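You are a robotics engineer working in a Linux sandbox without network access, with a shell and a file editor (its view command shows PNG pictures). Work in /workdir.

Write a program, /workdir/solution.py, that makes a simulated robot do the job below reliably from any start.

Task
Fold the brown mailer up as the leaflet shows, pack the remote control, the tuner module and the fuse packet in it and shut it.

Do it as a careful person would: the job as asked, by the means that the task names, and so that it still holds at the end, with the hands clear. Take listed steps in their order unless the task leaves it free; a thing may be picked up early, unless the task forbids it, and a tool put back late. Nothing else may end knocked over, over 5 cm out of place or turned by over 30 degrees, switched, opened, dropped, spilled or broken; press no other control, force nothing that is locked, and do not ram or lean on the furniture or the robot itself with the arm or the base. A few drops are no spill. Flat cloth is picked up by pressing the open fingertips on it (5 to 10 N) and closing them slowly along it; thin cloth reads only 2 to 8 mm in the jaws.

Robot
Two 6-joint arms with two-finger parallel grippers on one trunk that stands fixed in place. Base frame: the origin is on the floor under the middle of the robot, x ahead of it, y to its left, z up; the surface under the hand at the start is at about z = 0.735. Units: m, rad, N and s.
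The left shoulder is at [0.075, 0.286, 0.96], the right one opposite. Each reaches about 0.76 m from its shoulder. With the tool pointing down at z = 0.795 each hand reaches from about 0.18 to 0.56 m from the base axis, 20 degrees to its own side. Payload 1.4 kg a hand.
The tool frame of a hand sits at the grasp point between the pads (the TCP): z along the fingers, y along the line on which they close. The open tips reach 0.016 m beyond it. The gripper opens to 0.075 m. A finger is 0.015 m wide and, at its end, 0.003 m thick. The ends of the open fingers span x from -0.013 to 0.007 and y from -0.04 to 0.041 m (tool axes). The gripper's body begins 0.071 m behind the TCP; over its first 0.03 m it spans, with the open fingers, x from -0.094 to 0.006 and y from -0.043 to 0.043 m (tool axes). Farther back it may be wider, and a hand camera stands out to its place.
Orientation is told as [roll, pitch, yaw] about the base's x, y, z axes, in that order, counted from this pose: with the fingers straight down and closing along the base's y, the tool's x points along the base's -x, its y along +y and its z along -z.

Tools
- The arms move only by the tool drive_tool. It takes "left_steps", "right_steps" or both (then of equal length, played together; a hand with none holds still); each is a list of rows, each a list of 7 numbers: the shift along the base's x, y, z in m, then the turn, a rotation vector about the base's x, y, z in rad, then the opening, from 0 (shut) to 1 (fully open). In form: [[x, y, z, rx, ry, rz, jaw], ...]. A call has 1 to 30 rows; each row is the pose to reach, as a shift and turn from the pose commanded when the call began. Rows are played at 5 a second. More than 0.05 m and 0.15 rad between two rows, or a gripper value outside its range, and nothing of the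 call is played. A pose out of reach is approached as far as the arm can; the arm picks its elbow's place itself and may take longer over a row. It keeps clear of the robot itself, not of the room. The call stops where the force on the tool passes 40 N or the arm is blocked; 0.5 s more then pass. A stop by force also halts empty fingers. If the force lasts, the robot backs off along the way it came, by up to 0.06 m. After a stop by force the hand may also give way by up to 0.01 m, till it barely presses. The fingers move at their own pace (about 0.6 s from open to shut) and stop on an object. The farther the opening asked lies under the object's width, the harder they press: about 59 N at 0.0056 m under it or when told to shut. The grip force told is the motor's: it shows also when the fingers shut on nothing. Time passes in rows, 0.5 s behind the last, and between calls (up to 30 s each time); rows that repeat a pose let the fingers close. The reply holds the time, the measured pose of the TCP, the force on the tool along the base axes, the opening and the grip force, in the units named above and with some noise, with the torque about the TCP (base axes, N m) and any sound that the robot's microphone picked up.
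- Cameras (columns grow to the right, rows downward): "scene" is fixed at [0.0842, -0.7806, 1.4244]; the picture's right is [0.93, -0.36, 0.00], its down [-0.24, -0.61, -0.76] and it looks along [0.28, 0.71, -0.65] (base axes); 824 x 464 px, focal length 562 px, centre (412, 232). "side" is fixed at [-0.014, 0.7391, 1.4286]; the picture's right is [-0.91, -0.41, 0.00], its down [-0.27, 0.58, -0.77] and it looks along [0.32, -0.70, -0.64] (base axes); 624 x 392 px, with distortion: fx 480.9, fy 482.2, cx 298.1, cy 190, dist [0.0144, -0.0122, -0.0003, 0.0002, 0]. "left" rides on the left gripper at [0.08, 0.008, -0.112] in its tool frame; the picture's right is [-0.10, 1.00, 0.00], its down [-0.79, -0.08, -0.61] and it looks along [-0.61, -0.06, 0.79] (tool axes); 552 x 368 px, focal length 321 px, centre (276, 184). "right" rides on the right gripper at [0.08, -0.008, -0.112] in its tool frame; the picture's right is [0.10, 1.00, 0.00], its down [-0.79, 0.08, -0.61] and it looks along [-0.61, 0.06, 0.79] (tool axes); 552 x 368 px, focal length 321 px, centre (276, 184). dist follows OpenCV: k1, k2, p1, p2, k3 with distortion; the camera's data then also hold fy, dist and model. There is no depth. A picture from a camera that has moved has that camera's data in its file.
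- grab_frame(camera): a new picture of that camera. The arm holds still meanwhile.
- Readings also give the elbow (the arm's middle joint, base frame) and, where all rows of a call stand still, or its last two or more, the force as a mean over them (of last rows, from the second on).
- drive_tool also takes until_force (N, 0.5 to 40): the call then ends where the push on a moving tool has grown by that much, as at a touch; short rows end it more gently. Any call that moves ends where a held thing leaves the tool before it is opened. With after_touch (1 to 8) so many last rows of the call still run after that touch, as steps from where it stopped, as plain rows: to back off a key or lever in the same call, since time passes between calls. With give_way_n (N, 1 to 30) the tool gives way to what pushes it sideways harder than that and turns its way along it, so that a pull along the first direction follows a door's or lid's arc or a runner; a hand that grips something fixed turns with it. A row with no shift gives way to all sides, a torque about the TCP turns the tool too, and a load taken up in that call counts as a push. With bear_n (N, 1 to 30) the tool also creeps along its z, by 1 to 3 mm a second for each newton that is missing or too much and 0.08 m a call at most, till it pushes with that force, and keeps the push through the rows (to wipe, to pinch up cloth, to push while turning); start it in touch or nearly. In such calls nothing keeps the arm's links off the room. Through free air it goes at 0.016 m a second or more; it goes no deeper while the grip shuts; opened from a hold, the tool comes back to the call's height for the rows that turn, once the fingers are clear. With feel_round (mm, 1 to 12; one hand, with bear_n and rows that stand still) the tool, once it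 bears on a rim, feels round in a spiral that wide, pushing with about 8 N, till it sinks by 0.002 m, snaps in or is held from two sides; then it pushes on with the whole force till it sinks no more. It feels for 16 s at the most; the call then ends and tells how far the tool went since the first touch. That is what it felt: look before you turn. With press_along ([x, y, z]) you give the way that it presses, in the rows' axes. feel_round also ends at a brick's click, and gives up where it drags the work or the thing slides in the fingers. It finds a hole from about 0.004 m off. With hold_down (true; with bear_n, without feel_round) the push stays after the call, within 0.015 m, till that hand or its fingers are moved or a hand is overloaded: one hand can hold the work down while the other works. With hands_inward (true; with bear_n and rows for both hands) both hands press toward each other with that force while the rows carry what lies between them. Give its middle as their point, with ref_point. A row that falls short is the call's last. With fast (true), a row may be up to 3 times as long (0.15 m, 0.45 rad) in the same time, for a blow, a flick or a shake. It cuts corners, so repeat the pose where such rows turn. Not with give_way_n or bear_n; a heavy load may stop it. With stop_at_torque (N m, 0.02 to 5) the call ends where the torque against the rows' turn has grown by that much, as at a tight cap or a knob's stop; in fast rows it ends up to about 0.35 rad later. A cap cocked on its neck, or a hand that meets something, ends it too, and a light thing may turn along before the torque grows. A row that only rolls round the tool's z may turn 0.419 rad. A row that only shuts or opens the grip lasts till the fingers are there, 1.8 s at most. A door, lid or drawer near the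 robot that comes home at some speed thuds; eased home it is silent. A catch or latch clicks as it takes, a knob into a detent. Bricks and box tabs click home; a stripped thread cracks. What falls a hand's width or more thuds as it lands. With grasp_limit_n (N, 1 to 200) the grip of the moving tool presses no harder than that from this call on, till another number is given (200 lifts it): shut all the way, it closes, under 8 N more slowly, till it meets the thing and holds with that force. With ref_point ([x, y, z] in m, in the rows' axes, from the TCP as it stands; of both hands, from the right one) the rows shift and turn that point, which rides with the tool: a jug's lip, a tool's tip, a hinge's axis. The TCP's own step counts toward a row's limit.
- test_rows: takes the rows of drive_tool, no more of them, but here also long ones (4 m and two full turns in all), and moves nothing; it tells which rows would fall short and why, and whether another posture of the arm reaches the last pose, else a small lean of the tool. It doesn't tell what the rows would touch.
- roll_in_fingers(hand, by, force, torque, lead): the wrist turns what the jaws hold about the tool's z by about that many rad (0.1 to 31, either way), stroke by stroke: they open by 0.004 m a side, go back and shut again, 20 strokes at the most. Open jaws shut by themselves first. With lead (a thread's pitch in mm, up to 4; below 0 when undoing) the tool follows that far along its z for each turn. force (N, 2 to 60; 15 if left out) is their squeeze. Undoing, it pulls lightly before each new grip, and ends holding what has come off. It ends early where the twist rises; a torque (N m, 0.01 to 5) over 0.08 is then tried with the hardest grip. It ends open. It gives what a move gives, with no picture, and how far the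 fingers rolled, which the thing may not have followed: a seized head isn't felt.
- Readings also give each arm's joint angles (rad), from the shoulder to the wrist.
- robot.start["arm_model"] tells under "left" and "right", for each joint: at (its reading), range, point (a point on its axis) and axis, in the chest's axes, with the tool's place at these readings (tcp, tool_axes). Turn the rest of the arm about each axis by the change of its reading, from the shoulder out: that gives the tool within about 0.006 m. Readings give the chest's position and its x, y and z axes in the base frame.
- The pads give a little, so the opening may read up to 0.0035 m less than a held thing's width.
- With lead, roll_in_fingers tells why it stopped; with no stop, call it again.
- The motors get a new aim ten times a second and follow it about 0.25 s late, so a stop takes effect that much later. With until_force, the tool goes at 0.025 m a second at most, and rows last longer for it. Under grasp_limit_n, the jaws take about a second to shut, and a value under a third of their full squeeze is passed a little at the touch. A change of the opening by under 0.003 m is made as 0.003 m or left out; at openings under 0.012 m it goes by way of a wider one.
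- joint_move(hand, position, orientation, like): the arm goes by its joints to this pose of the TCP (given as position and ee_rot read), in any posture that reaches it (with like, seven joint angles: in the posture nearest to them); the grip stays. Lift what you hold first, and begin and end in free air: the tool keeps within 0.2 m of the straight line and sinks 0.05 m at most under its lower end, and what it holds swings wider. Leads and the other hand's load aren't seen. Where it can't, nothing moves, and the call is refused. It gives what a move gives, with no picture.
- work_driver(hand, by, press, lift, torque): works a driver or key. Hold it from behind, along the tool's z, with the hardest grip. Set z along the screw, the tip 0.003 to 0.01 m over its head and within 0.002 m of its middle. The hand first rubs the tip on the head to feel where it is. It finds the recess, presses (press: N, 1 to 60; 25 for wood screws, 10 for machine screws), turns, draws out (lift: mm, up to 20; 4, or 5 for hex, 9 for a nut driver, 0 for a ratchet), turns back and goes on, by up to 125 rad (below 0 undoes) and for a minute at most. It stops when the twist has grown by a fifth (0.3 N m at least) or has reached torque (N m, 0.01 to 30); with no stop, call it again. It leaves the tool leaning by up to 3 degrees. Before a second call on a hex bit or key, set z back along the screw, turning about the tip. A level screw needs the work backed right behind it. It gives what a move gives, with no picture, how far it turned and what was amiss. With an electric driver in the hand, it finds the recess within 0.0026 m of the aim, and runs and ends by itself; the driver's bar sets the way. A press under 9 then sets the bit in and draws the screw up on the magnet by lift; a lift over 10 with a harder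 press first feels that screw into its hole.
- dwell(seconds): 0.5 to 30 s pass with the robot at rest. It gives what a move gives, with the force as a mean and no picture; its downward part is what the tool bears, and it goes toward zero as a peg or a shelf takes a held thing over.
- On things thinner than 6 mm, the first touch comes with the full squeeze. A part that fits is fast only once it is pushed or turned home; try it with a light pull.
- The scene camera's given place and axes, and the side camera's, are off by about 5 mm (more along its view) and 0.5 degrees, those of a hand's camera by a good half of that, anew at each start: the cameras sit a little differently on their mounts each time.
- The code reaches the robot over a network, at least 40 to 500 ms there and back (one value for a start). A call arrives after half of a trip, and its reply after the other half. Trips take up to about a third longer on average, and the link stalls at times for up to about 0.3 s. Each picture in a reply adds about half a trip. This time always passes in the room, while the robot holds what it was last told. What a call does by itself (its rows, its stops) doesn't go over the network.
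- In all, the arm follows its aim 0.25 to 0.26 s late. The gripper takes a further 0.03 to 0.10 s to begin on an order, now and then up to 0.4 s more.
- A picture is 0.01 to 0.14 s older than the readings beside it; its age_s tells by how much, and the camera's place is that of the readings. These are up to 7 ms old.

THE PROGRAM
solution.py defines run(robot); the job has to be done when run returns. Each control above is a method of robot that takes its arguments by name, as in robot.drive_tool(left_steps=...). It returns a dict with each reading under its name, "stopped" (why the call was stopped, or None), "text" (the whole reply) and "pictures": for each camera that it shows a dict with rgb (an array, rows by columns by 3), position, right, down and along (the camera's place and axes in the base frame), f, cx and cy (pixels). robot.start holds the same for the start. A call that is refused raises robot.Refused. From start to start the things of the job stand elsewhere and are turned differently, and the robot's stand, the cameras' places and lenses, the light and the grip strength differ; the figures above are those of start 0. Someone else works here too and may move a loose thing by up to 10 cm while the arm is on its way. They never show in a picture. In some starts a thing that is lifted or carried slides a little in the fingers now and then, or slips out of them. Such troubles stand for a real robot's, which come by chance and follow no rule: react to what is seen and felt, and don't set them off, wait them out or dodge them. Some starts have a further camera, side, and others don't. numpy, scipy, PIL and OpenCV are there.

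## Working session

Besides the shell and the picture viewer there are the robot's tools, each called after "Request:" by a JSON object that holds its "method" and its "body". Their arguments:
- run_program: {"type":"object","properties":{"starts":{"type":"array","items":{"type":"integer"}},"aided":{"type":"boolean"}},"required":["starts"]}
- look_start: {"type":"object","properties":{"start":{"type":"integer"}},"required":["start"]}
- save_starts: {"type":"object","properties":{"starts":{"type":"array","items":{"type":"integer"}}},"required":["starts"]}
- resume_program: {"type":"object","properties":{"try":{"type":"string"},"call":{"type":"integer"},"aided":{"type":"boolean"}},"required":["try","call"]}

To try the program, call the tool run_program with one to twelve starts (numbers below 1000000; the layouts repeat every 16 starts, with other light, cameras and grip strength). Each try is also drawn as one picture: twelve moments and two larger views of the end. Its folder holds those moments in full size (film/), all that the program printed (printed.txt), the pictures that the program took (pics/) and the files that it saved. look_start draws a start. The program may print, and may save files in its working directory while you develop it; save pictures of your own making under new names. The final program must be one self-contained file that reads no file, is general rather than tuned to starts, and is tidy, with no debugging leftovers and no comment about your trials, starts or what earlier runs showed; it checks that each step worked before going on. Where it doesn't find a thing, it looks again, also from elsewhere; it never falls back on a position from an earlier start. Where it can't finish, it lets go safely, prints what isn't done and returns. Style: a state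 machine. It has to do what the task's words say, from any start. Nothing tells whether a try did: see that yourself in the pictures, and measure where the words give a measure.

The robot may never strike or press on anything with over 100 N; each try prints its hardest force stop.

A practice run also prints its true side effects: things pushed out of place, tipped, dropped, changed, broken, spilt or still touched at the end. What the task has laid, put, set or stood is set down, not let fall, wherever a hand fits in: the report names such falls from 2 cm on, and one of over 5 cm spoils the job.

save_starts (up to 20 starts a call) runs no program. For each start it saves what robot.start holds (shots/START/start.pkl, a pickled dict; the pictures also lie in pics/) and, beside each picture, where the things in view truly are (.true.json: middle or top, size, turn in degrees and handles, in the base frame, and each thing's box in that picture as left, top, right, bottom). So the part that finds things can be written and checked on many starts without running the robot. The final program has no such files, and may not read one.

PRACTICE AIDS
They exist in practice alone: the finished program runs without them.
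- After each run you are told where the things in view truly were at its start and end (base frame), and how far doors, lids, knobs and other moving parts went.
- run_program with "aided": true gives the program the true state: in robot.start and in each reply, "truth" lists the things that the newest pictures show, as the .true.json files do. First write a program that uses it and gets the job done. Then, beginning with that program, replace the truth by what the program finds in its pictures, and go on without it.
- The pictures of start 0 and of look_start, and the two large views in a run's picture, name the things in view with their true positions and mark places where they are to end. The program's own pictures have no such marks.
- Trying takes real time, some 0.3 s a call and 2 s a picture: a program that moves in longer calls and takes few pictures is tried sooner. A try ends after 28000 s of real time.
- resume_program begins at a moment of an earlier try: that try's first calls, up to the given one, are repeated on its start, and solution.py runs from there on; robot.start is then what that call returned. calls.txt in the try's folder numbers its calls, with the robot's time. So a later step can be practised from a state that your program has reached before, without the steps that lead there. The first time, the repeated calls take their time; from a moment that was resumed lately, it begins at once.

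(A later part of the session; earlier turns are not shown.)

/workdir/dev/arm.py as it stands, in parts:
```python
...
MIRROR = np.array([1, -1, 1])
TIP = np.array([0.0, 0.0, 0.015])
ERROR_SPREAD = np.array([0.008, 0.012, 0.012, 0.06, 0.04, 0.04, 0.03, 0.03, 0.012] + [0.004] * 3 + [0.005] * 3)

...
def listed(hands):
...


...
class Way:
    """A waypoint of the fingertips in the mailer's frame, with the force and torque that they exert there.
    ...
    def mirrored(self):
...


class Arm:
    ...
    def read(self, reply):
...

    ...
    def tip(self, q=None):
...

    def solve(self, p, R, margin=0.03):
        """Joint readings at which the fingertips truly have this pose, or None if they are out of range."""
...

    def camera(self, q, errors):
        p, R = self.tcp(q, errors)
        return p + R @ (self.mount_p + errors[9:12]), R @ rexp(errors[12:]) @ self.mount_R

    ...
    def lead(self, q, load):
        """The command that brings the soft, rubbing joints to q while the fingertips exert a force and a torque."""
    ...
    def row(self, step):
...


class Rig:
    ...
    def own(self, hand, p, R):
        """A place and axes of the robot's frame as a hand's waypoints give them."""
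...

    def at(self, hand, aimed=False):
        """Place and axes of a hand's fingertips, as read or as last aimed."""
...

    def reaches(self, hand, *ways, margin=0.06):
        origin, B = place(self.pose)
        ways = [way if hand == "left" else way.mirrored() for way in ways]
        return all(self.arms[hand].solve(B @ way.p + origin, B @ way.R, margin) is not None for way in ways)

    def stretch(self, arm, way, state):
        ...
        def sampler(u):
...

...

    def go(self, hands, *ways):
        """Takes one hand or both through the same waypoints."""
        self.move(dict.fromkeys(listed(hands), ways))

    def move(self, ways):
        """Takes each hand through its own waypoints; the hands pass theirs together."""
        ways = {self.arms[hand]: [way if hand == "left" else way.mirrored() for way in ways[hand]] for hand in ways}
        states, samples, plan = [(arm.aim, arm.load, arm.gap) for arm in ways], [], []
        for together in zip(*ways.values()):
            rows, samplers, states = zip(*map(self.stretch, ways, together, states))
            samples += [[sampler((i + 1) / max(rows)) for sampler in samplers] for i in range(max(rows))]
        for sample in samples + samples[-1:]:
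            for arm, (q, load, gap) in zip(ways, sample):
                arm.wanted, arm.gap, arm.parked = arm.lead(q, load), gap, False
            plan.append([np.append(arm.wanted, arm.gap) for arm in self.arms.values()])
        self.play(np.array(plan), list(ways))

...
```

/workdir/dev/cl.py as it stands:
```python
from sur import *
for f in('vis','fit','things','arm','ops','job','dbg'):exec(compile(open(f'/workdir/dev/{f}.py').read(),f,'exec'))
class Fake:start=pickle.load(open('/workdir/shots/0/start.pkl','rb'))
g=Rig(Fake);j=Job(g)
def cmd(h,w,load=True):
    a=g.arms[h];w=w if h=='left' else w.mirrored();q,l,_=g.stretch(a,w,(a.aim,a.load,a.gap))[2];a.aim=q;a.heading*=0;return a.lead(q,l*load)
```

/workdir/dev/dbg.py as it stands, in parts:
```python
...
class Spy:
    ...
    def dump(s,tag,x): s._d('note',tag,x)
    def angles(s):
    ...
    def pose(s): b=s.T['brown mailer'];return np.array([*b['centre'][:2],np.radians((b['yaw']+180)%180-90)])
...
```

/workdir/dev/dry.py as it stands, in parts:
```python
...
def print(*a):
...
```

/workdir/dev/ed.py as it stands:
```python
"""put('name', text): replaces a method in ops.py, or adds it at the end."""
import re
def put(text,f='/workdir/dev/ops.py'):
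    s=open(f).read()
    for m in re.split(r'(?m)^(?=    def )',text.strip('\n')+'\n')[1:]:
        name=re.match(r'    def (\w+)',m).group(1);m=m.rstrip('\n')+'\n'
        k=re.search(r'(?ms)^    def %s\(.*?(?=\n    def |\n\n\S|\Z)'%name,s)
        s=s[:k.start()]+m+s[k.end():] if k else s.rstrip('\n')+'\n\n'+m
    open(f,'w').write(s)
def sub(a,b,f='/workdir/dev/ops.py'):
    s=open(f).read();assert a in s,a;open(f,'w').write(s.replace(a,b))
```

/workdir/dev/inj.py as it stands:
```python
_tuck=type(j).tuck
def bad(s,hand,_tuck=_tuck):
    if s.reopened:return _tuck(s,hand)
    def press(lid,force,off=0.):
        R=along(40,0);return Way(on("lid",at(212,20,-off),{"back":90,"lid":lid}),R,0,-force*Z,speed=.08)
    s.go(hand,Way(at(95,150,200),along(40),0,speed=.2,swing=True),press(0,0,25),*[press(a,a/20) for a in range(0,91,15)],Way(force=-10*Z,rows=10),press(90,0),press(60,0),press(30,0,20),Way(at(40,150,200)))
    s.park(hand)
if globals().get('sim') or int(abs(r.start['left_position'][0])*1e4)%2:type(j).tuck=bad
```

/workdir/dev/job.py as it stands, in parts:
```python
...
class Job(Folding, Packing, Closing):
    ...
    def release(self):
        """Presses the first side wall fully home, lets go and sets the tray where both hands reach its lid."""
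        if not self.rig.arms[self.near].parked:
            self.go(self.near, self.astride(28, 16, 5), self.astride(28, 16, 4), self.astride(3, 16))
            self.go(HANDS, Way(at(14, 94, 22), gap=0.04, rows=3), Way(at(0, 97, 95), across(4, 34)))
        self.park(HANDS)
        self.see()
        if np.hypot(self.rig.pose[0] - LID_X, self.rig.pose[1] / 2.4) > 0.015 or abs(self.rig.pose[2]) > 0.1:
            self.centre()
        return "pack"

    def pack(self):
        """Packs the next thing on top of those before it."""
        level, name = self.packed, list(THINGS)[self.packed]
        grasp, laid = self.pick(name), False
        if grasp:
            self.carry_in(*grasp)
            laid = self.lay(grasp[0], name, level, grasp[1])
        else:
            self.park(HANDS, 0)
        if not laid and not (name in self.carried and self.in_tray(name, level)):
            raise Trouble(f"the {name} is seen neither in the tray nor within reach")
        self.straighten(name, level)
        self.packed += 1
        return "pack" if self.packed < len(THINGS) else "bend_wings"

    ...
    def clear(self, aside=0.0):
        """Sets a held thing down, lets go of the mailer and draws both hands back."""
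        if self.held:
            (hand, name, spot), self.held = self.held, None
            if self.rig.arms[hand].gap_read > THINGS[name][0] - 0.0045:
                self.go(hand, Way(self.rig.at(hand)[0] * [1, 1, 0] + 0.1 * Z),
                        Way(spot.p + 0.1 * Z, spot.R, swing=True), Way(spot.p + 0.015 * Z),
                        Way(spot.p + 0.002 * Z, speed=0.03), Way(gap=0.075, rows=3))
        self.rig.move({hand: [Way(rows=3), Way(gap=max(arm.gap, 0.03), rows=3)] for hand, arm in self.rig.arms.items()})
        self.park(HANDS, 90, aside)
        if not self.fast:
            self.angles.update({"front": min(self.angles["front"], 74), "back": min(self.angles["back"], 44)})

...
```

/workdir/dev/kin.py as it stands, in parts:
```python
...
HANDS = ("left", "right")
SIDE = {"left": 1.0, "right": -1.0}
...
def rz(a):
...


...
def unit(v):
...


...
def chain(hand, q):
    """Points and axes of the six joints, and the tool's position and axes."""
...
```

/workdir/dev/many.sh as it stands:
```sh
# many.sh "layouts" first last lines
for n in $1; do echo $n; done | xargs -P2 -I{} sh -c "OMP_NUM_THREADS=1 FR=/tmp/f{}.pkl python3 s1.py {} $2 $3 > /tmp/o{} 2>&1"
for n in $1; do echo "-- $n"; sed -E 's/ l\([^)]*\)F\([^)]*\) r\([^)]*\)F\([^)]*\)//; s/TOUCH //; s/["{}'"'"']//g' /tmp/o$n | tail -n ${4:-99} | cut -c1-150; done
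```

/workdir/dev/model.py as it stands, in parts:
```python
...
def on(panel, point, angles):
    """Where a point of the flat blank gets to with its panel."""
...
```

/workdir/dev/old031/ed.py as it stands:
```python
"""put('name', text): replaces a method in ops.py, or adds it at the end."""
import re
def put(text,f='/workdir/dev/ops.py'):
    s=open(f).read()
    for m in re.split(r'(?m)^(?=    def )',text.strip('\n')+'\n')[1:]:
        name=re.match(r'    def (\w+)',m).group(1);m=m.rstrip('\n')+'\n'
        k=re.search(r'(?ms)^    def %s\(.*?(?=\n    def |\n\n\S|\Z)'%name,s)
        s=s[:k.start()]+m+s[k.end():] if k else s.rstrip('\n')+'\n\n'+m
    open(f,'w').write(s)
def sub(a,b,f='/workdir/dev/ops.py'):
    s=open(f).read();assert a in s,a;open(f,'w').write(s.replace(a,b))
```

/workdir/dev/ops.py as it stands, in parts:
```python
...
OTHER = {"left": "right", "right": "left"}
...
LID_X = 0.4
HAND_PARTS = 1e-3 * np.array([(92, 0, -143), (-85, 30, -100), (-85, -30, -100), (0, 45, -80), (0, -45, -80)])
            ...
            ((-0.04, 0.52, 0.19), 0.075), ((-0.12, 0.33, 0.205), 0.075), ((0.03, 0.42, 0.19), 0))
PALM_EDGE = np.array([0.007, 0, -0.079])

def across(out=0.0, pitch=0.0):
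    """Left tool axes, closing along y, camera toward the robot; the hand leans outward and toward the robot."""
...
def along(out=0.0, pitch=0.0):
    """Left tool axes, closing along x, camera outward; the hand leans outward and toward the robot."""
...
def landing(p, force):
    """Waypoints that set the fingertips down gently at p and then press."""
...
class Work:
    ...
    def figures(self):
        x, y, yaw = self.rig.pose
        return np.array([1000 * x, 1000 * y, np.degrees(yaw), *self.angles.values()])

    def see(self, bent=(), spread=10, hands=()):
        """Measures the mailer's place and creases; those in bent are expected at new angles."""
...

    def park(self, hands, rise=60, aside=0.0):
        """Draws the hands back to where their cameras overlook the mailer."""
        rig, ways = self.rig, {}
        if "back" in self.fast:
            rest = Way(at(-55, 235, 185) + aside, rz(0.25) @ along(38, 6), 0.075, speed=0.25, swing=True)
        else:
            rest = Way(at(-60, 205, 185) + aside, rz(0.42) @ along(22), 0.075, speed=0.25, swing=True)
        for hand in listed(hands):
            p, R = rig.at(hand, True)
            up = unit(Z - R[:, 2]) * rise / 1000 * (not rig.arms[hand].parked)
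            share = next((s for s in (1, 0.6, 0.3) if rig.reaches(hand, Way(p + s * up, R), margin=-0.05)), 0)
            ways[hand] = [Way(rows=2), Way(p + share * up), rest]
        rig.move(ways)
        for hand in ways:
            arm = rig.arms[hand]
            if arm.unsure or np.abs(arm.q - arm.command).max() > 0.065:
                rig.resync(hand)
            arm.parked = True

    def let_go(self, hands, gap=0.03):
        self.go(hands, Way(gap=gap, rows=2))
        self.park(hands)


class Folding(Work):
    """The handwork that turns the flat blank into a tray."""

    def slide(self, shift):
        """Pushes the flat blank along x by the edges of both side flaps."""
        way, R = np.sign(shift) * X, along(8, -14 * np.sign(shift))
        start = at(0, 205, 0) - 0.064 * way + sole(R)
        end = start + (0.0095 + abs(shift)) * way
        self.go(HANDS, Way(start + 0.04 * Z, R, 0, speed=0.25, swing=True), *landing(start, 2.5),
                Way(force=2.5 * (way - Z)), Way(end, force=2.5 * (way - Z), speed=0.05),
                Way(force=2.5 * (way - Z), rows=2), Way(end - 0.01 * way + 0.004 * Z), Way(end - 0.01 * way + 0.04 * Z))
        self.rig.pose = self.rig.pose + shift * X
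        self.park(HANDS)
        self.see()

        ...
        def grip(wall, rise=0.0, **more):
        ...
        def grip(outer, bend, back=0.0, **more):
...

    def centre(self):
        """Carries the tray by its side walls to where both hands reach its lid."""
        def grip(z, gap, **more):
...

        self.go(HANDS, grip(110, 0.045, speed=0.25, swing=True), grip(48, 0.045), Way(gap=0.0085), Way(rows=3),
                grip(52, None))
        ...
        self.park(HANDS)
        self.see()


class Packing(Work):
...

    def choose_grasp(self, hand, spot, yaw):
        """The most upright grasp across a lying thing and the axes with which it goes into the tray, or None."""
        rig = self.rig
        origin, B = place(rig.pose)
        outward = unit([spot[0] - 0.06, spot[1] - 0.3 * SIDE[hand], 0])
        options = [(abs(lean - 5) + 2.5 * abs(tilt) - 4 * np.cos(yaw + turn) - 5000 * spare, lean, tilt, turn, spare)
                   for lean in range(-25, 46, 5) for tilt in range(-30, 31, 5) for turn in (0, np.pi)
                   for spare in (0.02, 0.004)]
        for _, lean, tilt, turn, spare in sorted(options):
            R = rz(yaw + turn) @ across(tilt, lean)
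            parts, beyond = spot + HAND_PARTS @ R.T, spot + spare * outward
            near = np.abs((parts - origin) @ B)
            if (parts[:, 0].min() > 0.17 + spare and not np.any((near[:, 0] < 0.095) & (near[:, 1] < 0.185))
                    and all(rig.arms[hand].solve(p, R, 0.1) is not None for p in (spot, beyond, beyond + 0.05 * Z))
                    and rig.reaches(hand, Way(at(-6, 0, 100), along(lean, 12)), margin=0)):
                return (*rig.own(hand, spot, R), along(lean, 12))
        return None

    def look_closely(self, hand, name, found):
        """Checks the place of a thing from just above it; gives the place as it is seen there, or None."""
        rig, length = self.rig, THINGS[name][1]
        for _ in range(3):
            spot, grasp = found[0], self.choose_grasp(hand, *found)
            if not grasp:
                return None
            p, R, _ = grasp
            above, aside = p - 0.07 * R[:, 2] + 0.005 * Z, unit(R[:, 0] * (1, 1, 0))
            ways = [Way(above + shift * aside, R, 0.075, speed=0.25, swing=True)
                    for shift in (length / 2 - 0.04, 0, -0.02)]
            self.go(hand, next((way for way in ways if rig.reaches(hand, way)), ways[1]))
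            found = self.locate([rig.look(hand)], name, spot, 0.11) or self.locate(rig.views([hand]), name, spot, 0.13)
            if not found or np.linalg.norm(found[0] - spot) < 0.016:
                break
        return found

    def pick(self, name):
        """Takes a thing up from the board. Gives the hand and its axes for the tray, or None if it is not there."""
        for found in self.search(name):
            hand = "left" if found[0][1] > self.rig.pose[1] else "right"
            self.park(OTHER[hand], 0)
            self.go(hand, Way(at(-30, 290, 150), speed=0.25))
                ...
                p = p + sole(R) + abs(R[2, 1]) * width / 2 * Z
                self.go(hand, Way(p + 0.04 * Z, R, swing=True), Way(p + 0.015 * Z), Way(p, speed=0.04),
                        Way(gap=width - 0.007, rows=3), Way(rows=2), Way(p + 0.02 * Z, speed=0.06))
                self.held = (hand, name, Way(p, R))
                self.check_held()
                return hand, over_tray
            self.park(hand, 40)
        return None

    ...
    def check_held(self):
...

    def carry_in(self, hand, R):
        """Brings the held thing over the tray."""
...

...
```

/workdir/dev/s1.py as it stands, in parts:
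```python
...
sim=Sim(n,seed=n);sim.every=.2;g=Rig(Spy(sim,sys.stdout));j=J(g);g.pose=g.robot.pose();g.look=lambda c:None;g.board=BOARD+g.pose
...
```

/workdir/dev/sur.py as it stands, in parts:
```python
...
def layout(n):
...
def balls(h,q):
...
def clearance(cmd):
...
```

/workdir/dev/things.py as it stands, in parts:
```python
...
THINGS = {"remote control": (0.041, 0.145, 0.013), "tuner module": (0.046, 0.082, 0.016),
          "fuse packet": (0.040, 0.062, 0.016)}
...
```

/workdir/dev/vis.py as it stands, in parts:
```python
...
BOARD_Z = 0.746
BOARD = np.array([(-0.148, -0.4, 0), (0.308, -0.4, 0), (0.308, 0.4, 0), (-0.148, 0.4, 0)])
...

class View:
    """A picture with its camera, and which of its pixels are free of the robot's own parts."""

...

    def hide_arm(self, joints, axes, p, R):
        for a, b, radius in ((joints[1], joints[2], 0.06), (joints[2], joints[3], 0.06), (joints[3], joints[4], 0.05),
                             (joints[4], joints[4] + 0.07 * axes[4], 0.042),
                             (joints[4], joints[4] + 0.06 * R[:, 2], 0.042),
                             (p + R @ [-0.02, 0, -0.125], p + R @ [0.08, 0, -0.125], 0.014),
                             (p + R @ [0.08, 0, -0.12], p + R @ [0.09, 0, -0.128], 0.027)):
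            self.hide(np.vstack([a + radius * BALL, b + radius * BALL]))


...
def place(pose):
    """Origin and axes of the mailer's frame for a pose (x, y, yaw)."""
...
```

```bash
cd /workdir/dev; python3 - <<'E'
from ed import *
sub('''    def hide_arm(self, joints, axes, p, R):
        for a, b, radius in ((joints[1], joints[2], 0.06), (joints[2], joints[3], 0.06), (joints[3], joints[4], 0.05),
                             (joints[4], joints[4] + 0.07 * axes[4], 0.042),
                             (joints[4], joints[4] + 0.06 * R[:, 2], 0.042),
                             (p + R @ [-0.02, 0, -0.125], p + R @ [0.08, 0, -0.125], 0.014),
                             (p + R @ [0.08, 0, -0.12], p + R @ [0.09, 0, -0.128], 0.027)):
''','''    def hide_arm(self, joints, axes, p, R):
        for a, b, radius in limbs(joints, axes, p, R):
''','vis.py')
sub('''class View:''','''def limbs(joints, axes, p, R):
    """The ends and radii of rods that fill out an arm and its camera."""
    return ((joints[1], joints[2], 0.06), (joints[2], joints[3], 0.06), (joints[3], joints[4], 0.05),
            (joints[4], joints[4] + 0.07 * axes[4], 0.042), (joints[4], joints[4] + 0.06 * R[:, 2], 0.042),
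            (p + R @ [-0.02, 0, -0.125], p + R @ [0.08, 0, -0.125], 0.014),
            (p + R @ [0.08, 0, -0.12], p + R @ [0.09, 0, -0.128], 0.027))


class View:''','vis.py')
sub('''    def camera(self, q, errors):''','''    def balls(self, q, gap):
        """The centres and radii of balls that fill out the arm and its hand."""
        joints, axes, p, R = chain(self.hand, q + self.errors[:6])
        rods = limbs(joints, axes, p, R)
        hand = HAND_BALLS[:, :3] + np.outer(HAND_BALLS[:, 2] > -0.06, [0, gap / 2, 0])
        centres = [np.linspace(a, b, 6) for a, b, _ in rods] + [p + hand @ R.T, p + hand * MIRROR @ R.T]
        radii = np.append(np.repeat([radius for _, _, radius in rods], 6), np.tile(HAND_BALLS[:, 3], 2))
        return np.vstack(centres) + self.errors[6:9], radii

    def camera(self, q, errors):''','arm.py')
sub('''ERROR_SPREAD =''','''HAND_BALLS = 1e-3 * np.array([(0, 1, 8, 8), (-5, 2, -16, 13), (-17, 6, -48, 22), (-10, 40, -82, 24), (-72, 28, -84, 24)])
ERROR_SPREAD =''','arm.py')
put('''    def move(self, ways):
        """Takes each hand through its own waypoints; the hands pass theirs together."""
        arms, samples, plan = [self.arms[hand] for hand in ways], self.sample(ways), []
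        for sample in samples + samples[-1:]:
            for arm, (q, load, gap) in zip(arms, sample):
                arm.wanted, arm.gap, arm.parked = arm.lead(q, load), gap, False
            plan.append([np.append(arm.wanted, arm.gap) for arm in self.arms.values()])
        self.play(np.array(plan), arms)
''','arm.py')
sub('''    def go(self, hands, *ways):''','''    def sample(self, ways):
        """Joints, load and opening of each hand, row by row along its waypoints."""
        ways = {self.arms[hand]: [way if hand == "left" else way.mirrored() for way in ways[hand]] for hand in ways}
        states, samples = [(arm.aim, arm.load, arm.gap) for arm in ways], []
        for together in zip(*ways.values()):
            rows, samplers, states = zip(*map(self.stretch, ways, together, states))
            samples += [[sampler((i + 1) / max(rows)) for sampler in samplers] for i in range(max(rows))]
        return samples

    def go(self, hands, *ways):''','arm.py')
sub('''PALM_EDGE =''','''TRAY_BLOCKS = 1e-3 * np.array([[(0, 0, 36), (58, 100, 37)], [(56, 0, 135), (5, 149, 40)], [(56, 0, 160), (7, 87, 88)]])
PALM_EDGE =''')
sub('''    def choose_grasp(''','''    def room(self, hand, q, gap=0.075):
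        """How far an arm in this posture keeps off the tray and its upright lid."""
        (centres, radii), (origin, B) = self.rig.arms[hand].balls(q, gap), place(self.rig.pose)
        beyond = np.abs((centres - origin) @ B - TRAY_BLOCKS[:, :1]) - TRAY_BLOCKS[:, 1:]
        return (np.linalg.norm(np.maximum(beyond, 0), axis=2) - radii).min()

    def travel(self, hand, p, R, gap=None, speed=0.25):
        """Lifts a hand and swings it to a pose beside the tray, by as wide a detour as it takes to keep off the lid."""
        def least_room(ways):
            try:
                return min(0.03, *(self.room(hand, q, opening) for (q, _, opening), in self.rig.sample({hand: ways})))
            except Trouble:
                return -1

        here = self.rig.at(hand, True)[0]
        here[2] = max(here[2], 0.1 if here[1] < 0.12 else 0.045)
        wide = [(np.maximum(here, (-1, y, 0)), np.maximum(p, (-1, y, 0))) for y in (-1, 0.24, 0.28, 0.32, 0.36)]
        self.go(hand, *max(([Way(here), Way(a), Way(b, R, gap, speed=speed, swing=True), Way(p, swing=True)]
                            for a, b in wide), key=least_room))

    def withdraw(self, hand):
        self.travel(hand, at(-30, 290, 150), along(25, 6))
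        self.park(hand, 0)

    def choose_grasp(''')
put('''    def choose_grasp(self, hand, spot, yaw):
        """The most upright grasp across a lying thing and the axes with which it goes into the tray, or None."""
        rig = self.rig
        outward = unit([spot[0] - 0.06, spot[1] - 0.3 * SIDE[hand], 0])
        options = [(abs(lean - 5) + 2.5 * abs(tilt) - 4 * np.cos(yaw + turn) - 5000 * spare, lean, tilt, turn, spare)
                   for lean in range(-25, 46, 5) for tilt in range(-30, 31, 5) for turn in (0, np.pi)
                   for spare in (0.02, 0.004)]
        for _, lean, tilt, turn, spare in sorted(options):
            R, beyond = rz(yaw + turn) @ across(tilt, lean), spot + spare * outward
            postures = (rig.arms[hand].solve(p, R, 0.1) for p in (spot, beyond, beyond + 0.05 * Z))
            if ((spot + HAND_PARTS @ R.T)[:, 0].min() > 0.17 + spare
                    and all(q is not None and self.room(hand, q) > spare for q in postures)
                    and rig.reaches(hand, Way(at(-6, 0, 100), along(lean, 12)), margin=0)):
                return (*rig.own(hand, spot, R), along(lean, 12))
        return None

    def look_closely(self, hand, name, found):
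        """Checks the place of a thing from just above it; gives the place as it is seen there, or None."""
        def free(p, R):
            return rig.reaches(hand, Way(p, R)) and self.room(hand, rig.posture(hand, Way(p, R))) > 0.015

        rig, length = self.rig, THINGS[name][1]
        for _ in range(3):
            spot, grasp = found[0], self.choose_grasp(hand, *found)
            if not grasp:
                return None
            p, R, _ = grasp
            above, aside = p - 0.07 * R[:, 2] + 0.005 * Z, unit(R[:, 0] * (1, 1, 0))
            places = (above + shift * aside for shift in (length / 2 - 0.04, 0, -0.02))
            self.travel(hand, next((view for view in places if free(view, R)), p + 0.05 * Z), R, 0.075)
            found = self.locate([rig.look(hand)], name, spot, 0.11) or self.locate(rig.views([hand]), name, spot, 0.13)
            if not found or np.linalg.norm(found[0] - spot) < 0.016:
                break
        return found

    def carry_in(self, hand, R):
        """Brings the held thing over the tray."""
        self.travel(hand, at(-30, 280, 110), R, speed=0.15)
        self.check_held()
        self.see()
        self.carried.add(self.held[1])
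        self.go(hand, Way(at(-30, 280, 110), R), Way(at(-6, 0, 100), speed=0.15))
        self.check_held()
''')
sub('''    def reaches(self, hand, *ways, margin=0.06):
        origin, B = place(self.pose)
        ways = [way if hand == "left" else way.mirrored() for way in ways]
        return all(self.arms[hand].solve(B @ way.p + origin, B @ way.R, margin) is not None for way in ways)
''','''    def posture(self, hand, way, margin=0.06):
        """The joints at a waypoint, or None if it is out of reach."""
        (origin, B), way = place(self.pose), way if hand == "left" else way.mirrored()
        return self.arms[hand].solve(B @ way.p + origin, B @ way.R, margin)

    def reaches(self, hand, *ways, margin=0.06):
        return all(self.posture(hand, way, margin) is not None for way in ways)
''','arm.py')
sub('''                self.go(hand, Way(p + 0.04 * Z, R, swing=True), Way(p + 0.015 * Z), Way(p, speed=0.04),
                        Way(gap=width - 0.007, rows=3), Way(rows=2), Way(p + 0.02 * Z, speed=0.06))
                self.held = (hand, name, Way(p, R))
''','''                self.travel(hand, p + 0.04 * Z, R, speed=0.12)
                self.held = (hand, name, self.rig.arms[hand].tip(self.rig.posture(hand, Way(p, R), -1)))
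                self.go(hand, Way(p + 0.015 * Z), Way(p, speed=0.04), Way(gap=width - 0.007, rows=3), Way(rows=2),
                        Way(p + 0.02 * Z, speed=0.06))
''')
sub('''            self.park(hand, 40)
''','''            self.withdraw(hand)
''')
sub('''    def carry_in(''','''    def put_back(self):
        """Sets a thing that is still in the jaws down where it was taken, and draws the hand back."""
        hand, name, spot = self.held
        p, R = self.rig.own(hand, *spot)
        if THINGS[name][0] - 0.0045 < self.rig.arms[hand].gap_read < 0.073:
            self.travel(hand, p + 0.045 * Z, R, speed=0.12)
            self.go(hand, Way(p + 0.015 * Z), Way(p + 0.002 * Z, speed=0.03), Way(gap=0.075, rows=3))
        self.held = None
        self.withdraw(hand)

    def carry_in(''')
s=open('job.py').read();a=s.index('            (hand, name, spot), self.held');b=s.index('        self.rig.move({hand: [Way(rows=3)')
open('job.py','w').write(s[:a]+'            self.put_back()\n'+s[b:])
E
cat > dp.py <<'E'
"""dp.py N [SEED]: kinematic dry run of the packing with things moved by up to 10 cm; OLD=1 leaves out the detours."""
exec(open('cl.py').read())
import inspect,collections,builtins
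E=pickle.load(open('/tmp/errors.pkl','rb'));M=np.array([-1,1,1,1,-1,-1,1,-1,1]+[1]*6);rng=np.random.default_rng(int(sys.argv[2]) if len(sys.argv)>2 else 0)
pool=[e['left'] for e in E]+[e['right']*M for e in E];bad=collections.defaultdict(list);SH=float(os.environ.get('SH',.1))
def where():return next(f.function for f in inspect.stack(0) if f.filename in('ops','job') and f.function!='travel')
def tag():return '%d%s%s'%(n,name[0],mm(T[name]['centre'][:2]+shift[:2]-[0,g.pose[1]]))
class G(Rig):
    def resync(s,h):s.arms[h].unsure=False
    def views(s,*a):return []
    def look(s,c):return None
    def play(s,plan,moving):
        w=where()
        for k,(h,a) in enumerate(s.arms.items()):
            a.command=a.q=a.aim;a.gap_read=a.gap
            if a in moving and s.begun:
                r=min(j.room(h,x[:6],x[6]) for x in plan[:,k])
                if r<0 and w!='lay' and s.at(h)[0][1]>.05:bad[w,'tray'].append(tag()+'%.0f'%(r*1e3))
        if s.begun:
            for k in {k for row in plan[::3] for k,v in clearance(dict(zip(HANDS,row[:,:6]))).items() if v<0}:bad[w,k.split('-')[-1]].append(tag())
class J(Job):
    def see(s,*a):pass
    def feels(s,*a):return True
    def in_tray(s,*a):return None
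    def locate(s,v,name,c,reach,**k):
        t=T[name];m=s.moved=s.moved or np.ndim(reach)==0
        if len(k.get('barred',()))<2:return np.array([*t['centre'][:2],BOARD_Z+.002])+shift*m,np.radians(t['yaw']+90+turn*m)
    if os.environ.get('OLD'):
        def travel(s,h,p,R,gap=None,speed=.25):s.go(h,Way(p,R,gap,speed=speed,swing=True))
N=0
for n in range(16):
  T=layout(n)
  for k in range(int(sys.argv[1])):
    for i,name in enumerate(THINGS):
        g=G(Fake);g.begun=False;Fake.Refused=KeyError;j=J(g);j.fast={'back'};j.packed=i;j.moved=False;g.pose=np.array([.4,np.clip(T['brown mailer']['centre'][1],-.02,.02),0])+rng.standard_normal(3)*[.007,.007,.025]
        g.board=BOARD+g.pose;a=rng.uniform(0,6.28);shift=np.array([np.cos(a),np.sin(a),0])*rng.uniform(.4,1)*SH;turn=rng.uniform(-15,15)
        for h,a in g.arms.items():a.errors=pool[rng.integers(20)]*(M if h=='right' else 1)
        j.park(HANDS,0);g.begun=True;N+=1
        try:j.pack()
        except Trouble as e:bad['T',str(e)[-25:] if 'not reach' not in str(e) else 'reach '+[f.name for f in __import__('traceback').extract_tb(e.__traceback__) if f.filename=='ops'][-1]].append(tag())
print(N,'picks')
for k,v in sorted(bad.items()):print(k,len(v),*v[:10])
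E
(OLD=1 python3 dp.py 6 > /tmp/o1 2>&1 &  time python3 dp.py 6 > /tmp/o2 2>&1; wait); cat /tmp/o1 /tmp/o2 | cut -c1-330
```

```text
288 picks
('T', 'reach carry_in') 1 5t(633,-373)
('T', 'the tray nor within reach') 1 9t(578,-140)
('carry_in', 'tray') 6 4t(501,-191)-17 4t(505,-205)-22 6t(489,-200)-21 8t(639,-209)-17 9t(643,-182)-3 15t(572,-238)-6
('look_closely', 'tray') 2 8t(639,-209)-27 9t(615,-164)-6
('pick', 'tray') 1 9t(615,-164)-1
288 picks
('T', 'reach travel') 1 5t(633,-373)
('T', 'the tray nor within reach') 1 9t(578,-140)
('look_closely', 'tray') 1 9t(615,-164)-6
('pick', 'tray') 1 9t(615,-164)-1
real	0m29.901s
user	0m43.990s
sys	0m2.078s
```

```bash
cd /workdir/dev; python3 - <<'E'
from ed import *
sub("for p in (spot, beyond, beyond + 0.05 * Z))","for p in (spot, beyond) for z in (0, 0.05))")
sub("postures = (rig.arms[hand].solve(p, R, 0.1)","postures = (rig.arms[hand].solve(p + z * Z, R, 0.1)")
sub(".append(tag())\nprint(N",".append(tag()+str(e)[-21:]*('not reach' in str(e)))\nprint(N",'dp.py')
E
(python3 dp.py 24 1 > /tmp/o1 2>&1 &  time python3 dp.py 24 2 > /tmp/o2 2>&1; wait); cat /tmp/o1 /tmp/o2 | cut -c1-430
```

```text
1152 picks
('T', 'reach search') 1 9t(572,-140) 0.357 -0.549  0.936]
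('T', 'the tray nor within reach') 3 6f(179,-350) 9t(592,-145) 12t(482,-167)
1152 picks
('T', 'reach travel') 1 14t(650,-271) 0.375 -0.306  0.856]
('T', 'the tray nor within reach') 5 6f(201,-293) 6f(169,-370) 9t(599,-142) 9t(612,-125) 12t(485,-172)
real	2m7.746s
user	4m0.726s
sys	0m8.415s
```

```bash
cd /workdir/dev; python3 - <<'E'
from ed import *
sub("for spare in (0.02, 0.004)]","for spare in (0.02, 0.004, -0.012)]")
sub("rig.reaches(hand, Way(at(-6, 0, 100), along(lean, 12)), margin=0)):","rig.reaches(hand, *(Way(p, along(lean, 12)) for p in (BESIDE_TRAY, OVER_TRAY)), margin=0)):")
sub("at(-6, 0, 100)","OVER_TRAY");sub("at(-30, 280, 110)","BESIDE_TRAY")
sub("PALM_EDGE =","OVER_TRAY, BESIDE_TRAY = np.array([(-0.006, 0, 0.1), (-0.03, 0.28, 0.11)])\nPALM_EDGE =")
put('''    def park(self, hands, rise=60, aside=0.0):
        """Draws the hands back to where their cameras overlook the mailer."""
        rig, ways = self.rig, {}
        origin, B = place(np.clip(rig.pose, (0.3, -0.11, -0.1), (0.47, 0.11, 0.1)))
        if "back" in self.fast:
            rest = Way(at(-55, 235, 185) + aside, rz(0.25) @ along(38, 6))
        else:
            rest = Way(at(-60, 205, 185) + aside, rz(0.42) @ along(22))
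        for hand in listed(hands):
            (p, R), way = rig.at(hand, True), rest if hand == "left" else rest.mirrored()
            up = unit(Z - R[:, 2]) * rise / 1000 * (not rig.arms[hand].parked)
            share = next((s for s in (1, 0.6, 0.3) if rig.reaches(hand, Way(p + s * up, R), margin=-0.05)), 0)
            ways[hand] = [Way(rows=2), Way(p + share * up),
                          Way(*rig.own(hand, B @ way.p + origin, B @ way.R), 0.075, speed=0.25, swing=True)]
        rig.move(ways)
        for hand in ways:
            arm = rig.arms[hand]
            if arm.unsure or np.abs(arm.q - arm.command).max() > 0.065:
                rig.resync(hand)
            arm.parked = True

    def reopen(self, hand, back):
        """Pushes the lid by its flap this far back past upright, while the other hand presses a side wall down."""
        def push(lid, force, off=0.0):
            R = along(45, np.interp(lid, (0, 50), (0, 12)))
            edge = on("flap", at(301, 25, 3), {"back": 90, "lid": lid, "flap": flap})
            return Way(edge + 0.022 * R[:, 2] - off * X, R, 0, (force, 0, force * max(lid, 0) / 80), speed=0.07)

        lid, flap, away = self.angles["lid"], self.angles["flap"], at(-36, 150, 100)
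        first = push(lid, 0, 0.02)
        self.go(OTHER[hand], Way(away, along(50), 0, speed=0.25, swing=True), *landing(at(-36, 91, 71), 12))
        self.go(hand, Way(first.p + at(0, 110, 30), first.R, 0, speed=0.25, swing=True), Way(first.p),
                *[push(a, 2) for a in np.linspace(lid, -back, 8)], Way(force=2 * X, rows=8),
                *[push(a, 0, 0.015) for a in (-back / 2, 0, 15, 30)], Way(at(-70, 160, 190), speed=0.25))
        self.go(OTHER[hand], Way(rows=2), Way(away))
        self.park(HANDS, 0)
        self.see({"lid": 5, "flap": flap}, 20)
''')
sub('''        level, name = self.packed, list(THINGS)[self.packed]
''','''        level, name = self.packed, list(THINGS)[self.packed]
        self.centre(0.04, 0.2)
''','job.py')
sub('''        if np.hypot(self.rig.pose[0] - LID_X, self.rig.pose[1] / 2.4) > 0.015 or abs(self.rig.pose[2]) > 0.1:
            self.centre()
''','''        self.centre(0.015, 0.1)
''','job.py')
sub('''    def centre(self):
        """Carries the tray by its side walls to where both hands reach its lid."""''','''    def centre(self, shift, turn):
        """Carries the tray by its side walls to where both hands reach its lid, if it is farther off than this."""''')
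sub('''        self.go(HANDS, grip(110, 0.045, speed''','''        x, y, yaw = self.rig.pose
        if np.hypot(x - LID_X, y / 2.4) < shift and abs(yaw) < turn:
            return
        self.go(HANDS, grip(110, 0.045, speed''')
E
cat s1.py | cut -c1-220; PRE="$(cat inj.py)" timeout 550 sh many.sh "8 1" shut shut 2>&1 | tail -24
```

```text
"""s1.py LAYOUT FIRST LAST: runs these states in the surrogate, from the saved state before FIRST."""
from sur import *
import inspect,traceback
for f in('vis','fit','things','arm','ops','job','dbg'):exec(compile(open(f'/workdir/dev/{f}.py').read(),f,'exec'))
class J(Job):
    def locate(s,views,n,centre,reach,floor=BOARD_Z,**k):
        t=s.rig.robot.T[n];return (np.array([*t['centre'][:2],floor+.002]),np.radians(t['yaw']+90)) if np.linalg.norm(t['centre'][:2]-centre[:2])<np.max(reach) else None
    def pry(s,hands,hinge,inward,*a,**k):
        Job.pry(s,hands,hinge,inward,*a,**k)
        if inward[0] and sim.angles()['front']<3:sim.setbox({'front':24});s.rig.robot.dwell(seconds=.2)
    def see(s,*a,**k):
        r=s.rig.robot;g=s.rig;N=r._r.rng.standard_normal
        g.pose=r.pose()+noise*N(3)*[1e-3,1e-3,.005];s.angles.update({k:t['now']+noise*N() for k,t in r.T.items() if 'now' in t});note(g,inspect.stack()[1].function)
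n=int(sys.argv[1]);names=list(STATES);a=names.index(sys.argv[2]);b=names.index(sys.argv[3]);noise=float(os.environ.get('NOISE',0));TRIES=int(os.environ.get('TRIES',1))
sim=Sim(n,seed=n);sim.every=.2;g=Rig(Spy(sim,sys.stdout));j=J(g);g.pose=g.robot.pose();g.look=lambda c:None;g.board=BOARD+g.pose
for h,arm in g.arms.items():arm.errors[6:9]=noise*1e-3*sim.rng.standard_normal(3);g.resync(h)
j.park(HANDS,0)
MF=('qpos_spring','jnt_stiffness','dof_damping','actuator_forcerange');DF=('qpos','qvel','ctrl');SF=('cmd','gap','hist','peak','latched')
if a>1:
    M,D,t,Ss,g.arms,g.pose,jd=pickle.load(open(f'/tmp/st_{n}_{names[a]}.pkl','rb'));sim.d.time=t;sim.__dict__.update(Ss);j.__dict__.update(jd);sim.frames=[]
    for k in MF:getattr(sim.m,k)[:]=M[k]
    for k in DF:getattr(sim.d,k)[:]=D[k]
    g.take(g.robot.dwell(seconds=.1));g.robot.angles()
def wrap(name,f):
    def state(s):
        pickle.dump(({k:getattr(sim.m,k).copy() for k in MF},{k:getattr(sim.d,k).copy() for k in DF},sim.d.time,{k:getattr(sim,k) for k in SF},g.arms,g.pose,{k:v for k,v in j.__dict__.items() if k not in('rig','go')}),op
        if names.index(name)>b:sys.exit()
        try:return f(s)
        except Trouble as e:print('TROUBLE',[f'{f.name}:{f.lineno}' for f in traceback.extract_tb(e.__traceback__) if f.filename=='ops']);raise
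    return state
for k in names:setattr(J,k,wrap(k,getattr(J,k)))
exec(os.environ.get('PRE',''))
try:print('END',j.work(names[a]))
finally: pickle.dump(sim.frames,open(os.environ.get('FR','/tmp/frames.pkl'),'wb'))
-- 8
560 tuck (396,2,-0) -0 lid=35 flap=123
573 see_lid (392,4,-0) 1 lid=88 flap=91
573 see_lid (392,4,-0) 1 
583 press_lid (392,4,-0) 1 lid=91
END done
-- 1
581 tuck (391,-21,-0) 1 lid=28 flap=126
594 see_lid (387,-23,-0) -1 lid=81 flap=96
594 see_lid (387,-23,-0) -1 
604 press_lid (387,-23,-0) -1 
613 press_lid (387,-23,-0) -1 lid=85
TROUBLE []
shutting the lid: the lid does not stay shut
END shut
```

```bash
cd /workdir/dev; ls /tmp/st_* | tr '\n' ' '; python3 - <<'E'
from ed import *
sub("        pickle.dump(({k:getattr(sim.m","        if not os.environ.get('PRE'):pickle.dump(({k:getattr(sim.m",'s1.py')
E
time timeout 570 sh many.sh "8 1" release bend_flap 2>&1 | tail -30
```

```text
/tmp/st_0_back.pkl /tmp/st_0_clasp.pkl /tmp/st_0_fear1.pkl /tmp/st_0_fear2.pkl /tmp/st_0_flap.pkl /tmp/st_0_free.pkl /tmp/st_0_front.pkl /tmp/st_0_lift1.pkl /tmp/st_0_pack.pkl /tmp/st_0_press1.pkl /tmp/st_0_press2.pkl /tmp/st_0_roll1.pkl /tmp/st_0_roll2.pkl /tmp/st_0_side1.pkl /tmp/st_0_side2.pkl /tmp/st_0_span.pkl /tmp/st_0_tuck.pkl /tmp/st_0_wings.pkl /tmp/st_0_wings2.pkl /tmp/st_10_back.pkl /tmp/st_10_clasp.pkl /tmp/st_10_fear1.pkl /tmp/st_10_fear2.pkl /tmp/st_10_flap.pkl /tmp/st_10_free.pkl /tmp/st_10_front.pkl /tmp/st_10_lift1.pkl /tmp/st_10_pack.pkl /tmp/st_10_press1.pkl /tmp/st_10_press2.pkl /tmp/st_10_roll1.pkl /tmp/st_10_roll2.pkl /tmp/st_10_side1.pkl /tmp/st_10_side2.pkl /tmp/st_10_tuck.pkl /tmp/st_10_wings.pkl /tmp/st_10_wings2.pkl /tmp/st_11_back.pkl /tmp/st_11_clasp.pkl /tmp/st_11_fear1.pkl /tmp/st_11_fear2.pkl /tmp/st_11_flap.pkl /tmp/st_11_free.pkl /tmp/st_11_front.pkl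 /tmp/st_11_lift1.pkl /tmp/st_11_pack.pkl /tmp/st_11_press1.pkl /tmp/st_11_press2.pkl /tmp/st_11_roll1.pkl /tmp/st_11_roll2.pkl /tmp/st_11_side1.pkl /tmp/st_11_side2.pkl /tmp/st_11_tuck.pkl /tmp/st_11_wings.pkl /tmp/st_11_wings2.pkl /tmp/st_12_back.pkl /tmp/st_12_clasp.pkl /tmp/st_12_fear1.pkl /tmp/st_12_fear2.pkl /tmp/st_12_flap.pkl /tmp/st_12_free.pkl /tmp/st_12_front.pkl /tmp/st_12_lift1.pkl /tmp/st_12_pack.pkl /tmp/st_12_press1.pkl /tmp/st_12_press2.pkl /tmp/st_12_roll1.pkl /tmp/st_12_roll2.pkl /tmp/st_12_side1.pkl /tmp/st_12_side2.pkl /tmp/st_12_tuck.pkl /tmp/st_12_wings.pkl /tmp/st_12_wings2.pkl /tmp/st_13_back.pkl /tmp/st_13_clasp.pkl /tmp/st_13_fear1.pkl /tmp/st_13_fear2.pkl /tmp/st_13_flap.pkl /tmp/st_13_free.pkl /tmp/st_13_front.pkl /tmp/st_13_lift1.pkl /tmp/st_13_pack.pkl /tmp/st_13_press1.pkl /tmp/st_13_press2.pkl /tmp/st_13_roll1.pkl /tmp/st_13_roll2.pkl /tmp/st_13_side1.pkl /tmp/st_13_side2.pkl /tmp/st_13_tuck.pkl /tmp/st_13_wings.pkl /tmp/st_13_wings2.pkl /tmp/st_14_back.pkl /tmp/st_14_centre.pkl /tmp/st_14_clasp.pkl /tmp/st_14_fear1.pkl /tmp/st_14_fear2.pkl /tmp/st_14_flap.pkl /tmp/st_14_free.pkl /tmp/st_14_front.pkl /tmp/st_14_lift1.pkl /tmp/st_14_pack.pkl /tmp/st_14_press1.pkl /tmp/st_14_press2.pkl /tmp/st_14_roll1.pkl /tmp/st_14_roll2.pkl /tmp/st_14_shut.pkl /tmp/st_14_side1.pkl /tmp/st_14_side2.pkl /tmp/st_14_tuck.pkl /tmp/st_14_wings.pkl /tmp/st_14_wings2.pkl /tmp/st_15_back.pkl /tmp/st_15_clasp.pkl /tmp/st_15_fear1.pkl /tmp/st_15_fear2.pkl /tmp/st_15_flap.pkl /tmp/st_15_free.pkl /tmp/st_15_front.pkl /tmp/st_15_lift1.pkl /tmp/st_15_pack.pkl /tmp/st_15_press1.pkl /tmp/st_15_press2.pkl /tmp/st_15_roll1.pkl /tmp/st_15_roll2.pkl /tmp/st_15_side1.pkl /tmp/st_15_side2.pkl /tmp/st_15_tuck.pkl /tmp/st_15_wings.pkl /tmp/st_15_wings2.pkl /tmp/st_1_back.pkl /tmp/st_1_bend_flap.pkl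 /tmp/st_1_bend_wings.pkl /tmp/st_1_centre.pkl /tmp/st_1_clasp.pkl /tmp/st_1_crease_sides.pkl /tmp/st_1_fear1.pkl /tmp/st_1_fear2.pkl /tmp/st_1_first_side.pkl /tmp/st_1_flap.pkl /tmp/st_1_free.pkl /tmp/st_1_front.pkl /tmp/st_1_front_ears_in.pkl /tmp/st_1_front_up.pkl /tmp/st_1_lift1.pkl /tmp/st_1_pack.pkl /tmp/st_1_place_blank.pkl /tmp/st_1_press1.pkl /tmp/st_1_press2.pkl /tmp/st_1_release.pkl /tmp/st_1_roll1.pkl /tmp/st_1_roll2.pkl /tmp/st_1_second_side.pkl /tmp/st_1_shut.pkl /tmp/st_1_side1.pkl /tmp/st_1_side2.pkl /tmp/st_1_span.pkl /tmp/st_1_tuck.pkl /tmp/st_1_wings.pkl /tmp/st_1_wings2.pkl /tmp/st_2_back.pkl /tmp/st_2_centre.pkl /tmp/st_2_clasp.pkl /tmp/st_2_fear1.pkl /tmp/st_2_fear2.pkl /tmp/st_2_flap.pkl /tmp/st_2_free.pkl /tmp/st_2_front.pkl /tmp/st_2_lift1.pkl /tmp/st_2_pack.pkl /tmp/st_2_press1.pkl /tmp/st_2_press2.pkl /tmp/st_2_roll1.pkl /tmp/st_2_roll2.pkl /tmp/st_2_shut.pkl /tmp/st_2_side1.pkl /tmp/st_2_side2.pkl /tmp/st_2_tuck.pkl /tmp/st_2_wings.pkl /tmp/st_2_wings2.pkl /tmp/st_3_back.pkl /tmp/st_3_centre.pkl /tmp/st_3_clasp.pkl /tmp/st_3_fear1.pkl /tmp/st_3_fear2.pkl /tmp/st_3_flap.pkl /tmp/st_3_free.pkl /tmp/st_3_front.pkl /tmp/st_3_lift1.pkl /tmp/st_3_pack.pkl /tmp/st_3_press1.pkl /tmp/st_3_press2.pkl /tmp/st_3_roll1.pkl /tmp/st_3_roll2.pkl /tmp/st_3_shut.pkl /tmp/st_3_side1.pkl /tmp/st_3_side2.pkl /tmp/st_3_span.pkl /tmp/st_3_tuck.pkl /tmp/st_3_wings.pkl /tmp/st_3_wings2.pkl /tmp/st_4_back.pkl /tmp/st_4_centre.pkl /tmp/st_4_clasp.pkl /tmp/st_4_fear1.pkl /tmp/st_4_fear2.pkl /tmp/st_4_flap.pkl /tmp/st_4_free.pkl /tmp/st_4_front.pkl /tmp/st_4_lift1.pkl /tmp/st_4_pack.pkl /tmp/st_4_press1.pkl /tmp/st_4_press2.pkl /tmp/st_4_roll1.pkl /tmp/st_4_roll2.pkl /tmp/st_4_shut.pkl /tmp/st_4_side1.pkl /tmp/st_4_side2.pkl /tmp/st_4_tuck.pkl /tmp/st_4_wings.pkl /tmp/st_4_wings2.pkl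 /tmp/st_5_back.pkl /tmp/st_5_clasp.pkl /tmp/st_5_fear1.pkl /tmp/st_5_fear2.pkl /tmp/st_5_flap.pkl /tmp/st_5_free.pkl /tmp/st_5_front.pkl /tmp/st_5_lift1.pkl /tmp/st_5_pack.pkl /tmp/st_5_press1.pkl /tmp/st_5_press2.pkl /tmp/st_5_roll1.pkl /tmp/st_5_roll2.pkl /tmp/st_5_side1.pkl /tmp/st_5_side2.pkl /tmp/st_5_tuck.pkl /tmp/st_5_wings.pkl /tmp/st_5_wings2.pkl /tmp/st_6_back.pkl /tmp/st_6_centre.pkl /tmp/st_6_clasp.pkl /tmp/st_6_crease_sides.pkl /tmp/st_6_fear1.pkl /tmp/st_6_fear2.pkl /tmp/st_6_flap.pkl /tmp/st_6_free.pkl /tmp/st_6_front.pkl /tmp/st_6_front_ears_in.pkl /tmp/st_6_front_up.pkl /tmp/st_6_lift1.pkl /tmp/st_6_pack.pkl /tmp/st_6_place_blank.pkl /tmp/st_6_press1.pkl /tmp/st_6_press2.pkl /tmp/st_6_roll1.pkl /tmp/st_6_roll2.pkl /tmp/st_6_shut.pkl /tmp/st_6_side1.pkl /tmp/st_6_side2.pkl /tmp/st_6_tuck.pkl /tmp/st_6_wings.pkl /tmp/st_6_wings2.pkl /tmp/st_7_back.pkl /tmp/st_7_clasp.pkl /tmp/st_7_fear1.pkl /tmp/st_7_fear2.pkl /tmp/st_7_flap.pkl /tmp/st_7_free.pkl /tmp/st_7_front.pkl /tmp/st_7_lift1.pkl /tmp/st_7_pack.pkl /tmp/st_7_press1.pkl /tmp/st_7_press2.pkl /tmp/st_7_roll1.pkl /tmp/st_7_roll2.pkl /tmp/st_7_side1.pkl /tmp/st_7_side2.pkl /tmp/st_7_tuck.pkl /tmp/st_7_wings.pkl /tmp/st_7_wings2.pkl /tmp/st_8_back.pkl /tmp/st_8_bend_flap.pkl /tmp/st_8_bend_wings.pkl /tmp/st_8_centre.pkl /tmp/st_8_clasp.pkl /tmp/st_8_crease_sides.pkl /tmp/st_8_ears.pkl /tmp/st_8_fear1.pkl /tmp/st_8_fear2.pkl /tmp/st_8_fears.pkl /tmp/st_8_first_side.pkl /tmp/st_8_flap.pkl /tmp/st_8_flap2.pkl /tmp/st_8_free.pkl /tmp/st_8_front.pkl /tmp/st_8_front_ears_in.pkl /tmp/st_8_front_up.pkl /tmp/st_8_lift1.pkl /tmp/st_8_pack.pkl /tmp/st_8_place_blank.pkl /tmp/st_8_press1.pkl /tmp/st_8_press2.pkl /tmp/st_8_release.pkl /tmp/st_8_roll1.pkl /tmp/st_8_roll2.pkl /tmp/st_8_second_side.pkl /tmp/st_8_shut.pkl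 /tmp/st_8_side1.pkl /tmp/st_8_side2.pkl /tmp/st_8_span.pkl /tmp/st_8_tuck.pkl /tmp/st_8_wings.pkl /tmp/st_8_wings2.pkl /tmp/st_9_back.pkl /tmp/st_9_clasp.pkl /tmp/st_9_fear1.pkl /tmp/st_9_fear2.pkl /tmp/st_9_flap.pkl /tmp/st_9_free.pkl /tmp/st_9_front.pkl /tmp/st_9_lift1.pkl /tmp/st_9_pack.pkl /tmp/st_9_press1.pkl /tmp/st_9_press2.pkl /tmp/st_9_roll1.pkl /tmp/st_9_roll2.pkl /tmp/st_9_side1.pkl /tmp/st_9_side2.pkl /tmp/st_9_tuck.pkl /tmp/st_9_wings.pkl /tmp/st_9_wings2.pkl -- 8
339 release (404,-1,-0) 2 
353 carry_in (404,-1,-0) 2 
365 lay (404,-1,-0) 2 
380 carry_in (404,-1,-0) 2 
391 lay (404,-1,-0) 2 
411 carry_in (404,-1,-0) 2 
422 lay (404,-1,-0) 2 
444 crease_wings (399,-0,-0) 1 lw=54 rw=53
466 flatten_wing (399,-0,-0) 1 lw=93
488 flatten_wing (399,0,-0) 1 rw=92
506 crease_flap (397,1,-0) -0 flap=62
-- 1
335 release (406,-58,-0) -1 
348 centre (399,-20,-0) -0 
361 carry_in (399,-20,-0) -0 
374 lay (399,-20,-0) -0 
404 carry_in (399,-20,-0) -0 
416 lay (399,-20,-0) -0 
432 carry_in (399,-20,-0) -0 
444 lay (399,-20,-0) -0 
466 crease_wings (393,-20,-0) 0 lw=53 rw=54
487 flatten_wing (393,-21,-0) 0 rw=92
509 flatten_wing (392,-21,-0) 0 lw=92
527 crease_flap (392,-20,-0) 1 flap=65
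real	0m12.532s
user	0m23.933s
sys	0m0.084s
```

```bash
cd /workdir/dev; PRE="$(cat inj.py)" timeout 550 sh many.sh "8 1" shut shut 2>&1 | tail -24
```

```text
-- 8
521 see_lid (397,1,-0) -0 lid=53 flap=-11
TROUBLE [reopen:700]
shutting the lid: the left hand does not reach [0.551 0.01  0.946]
END shut
-- 1
543 see_lid (392,-20,-0) 1 lid=53 flap=-11
TROUBLE [reopen:700]
shutting the lid: the right hand does not reach [ 0.546 -0.029  0.946]
END shut
```

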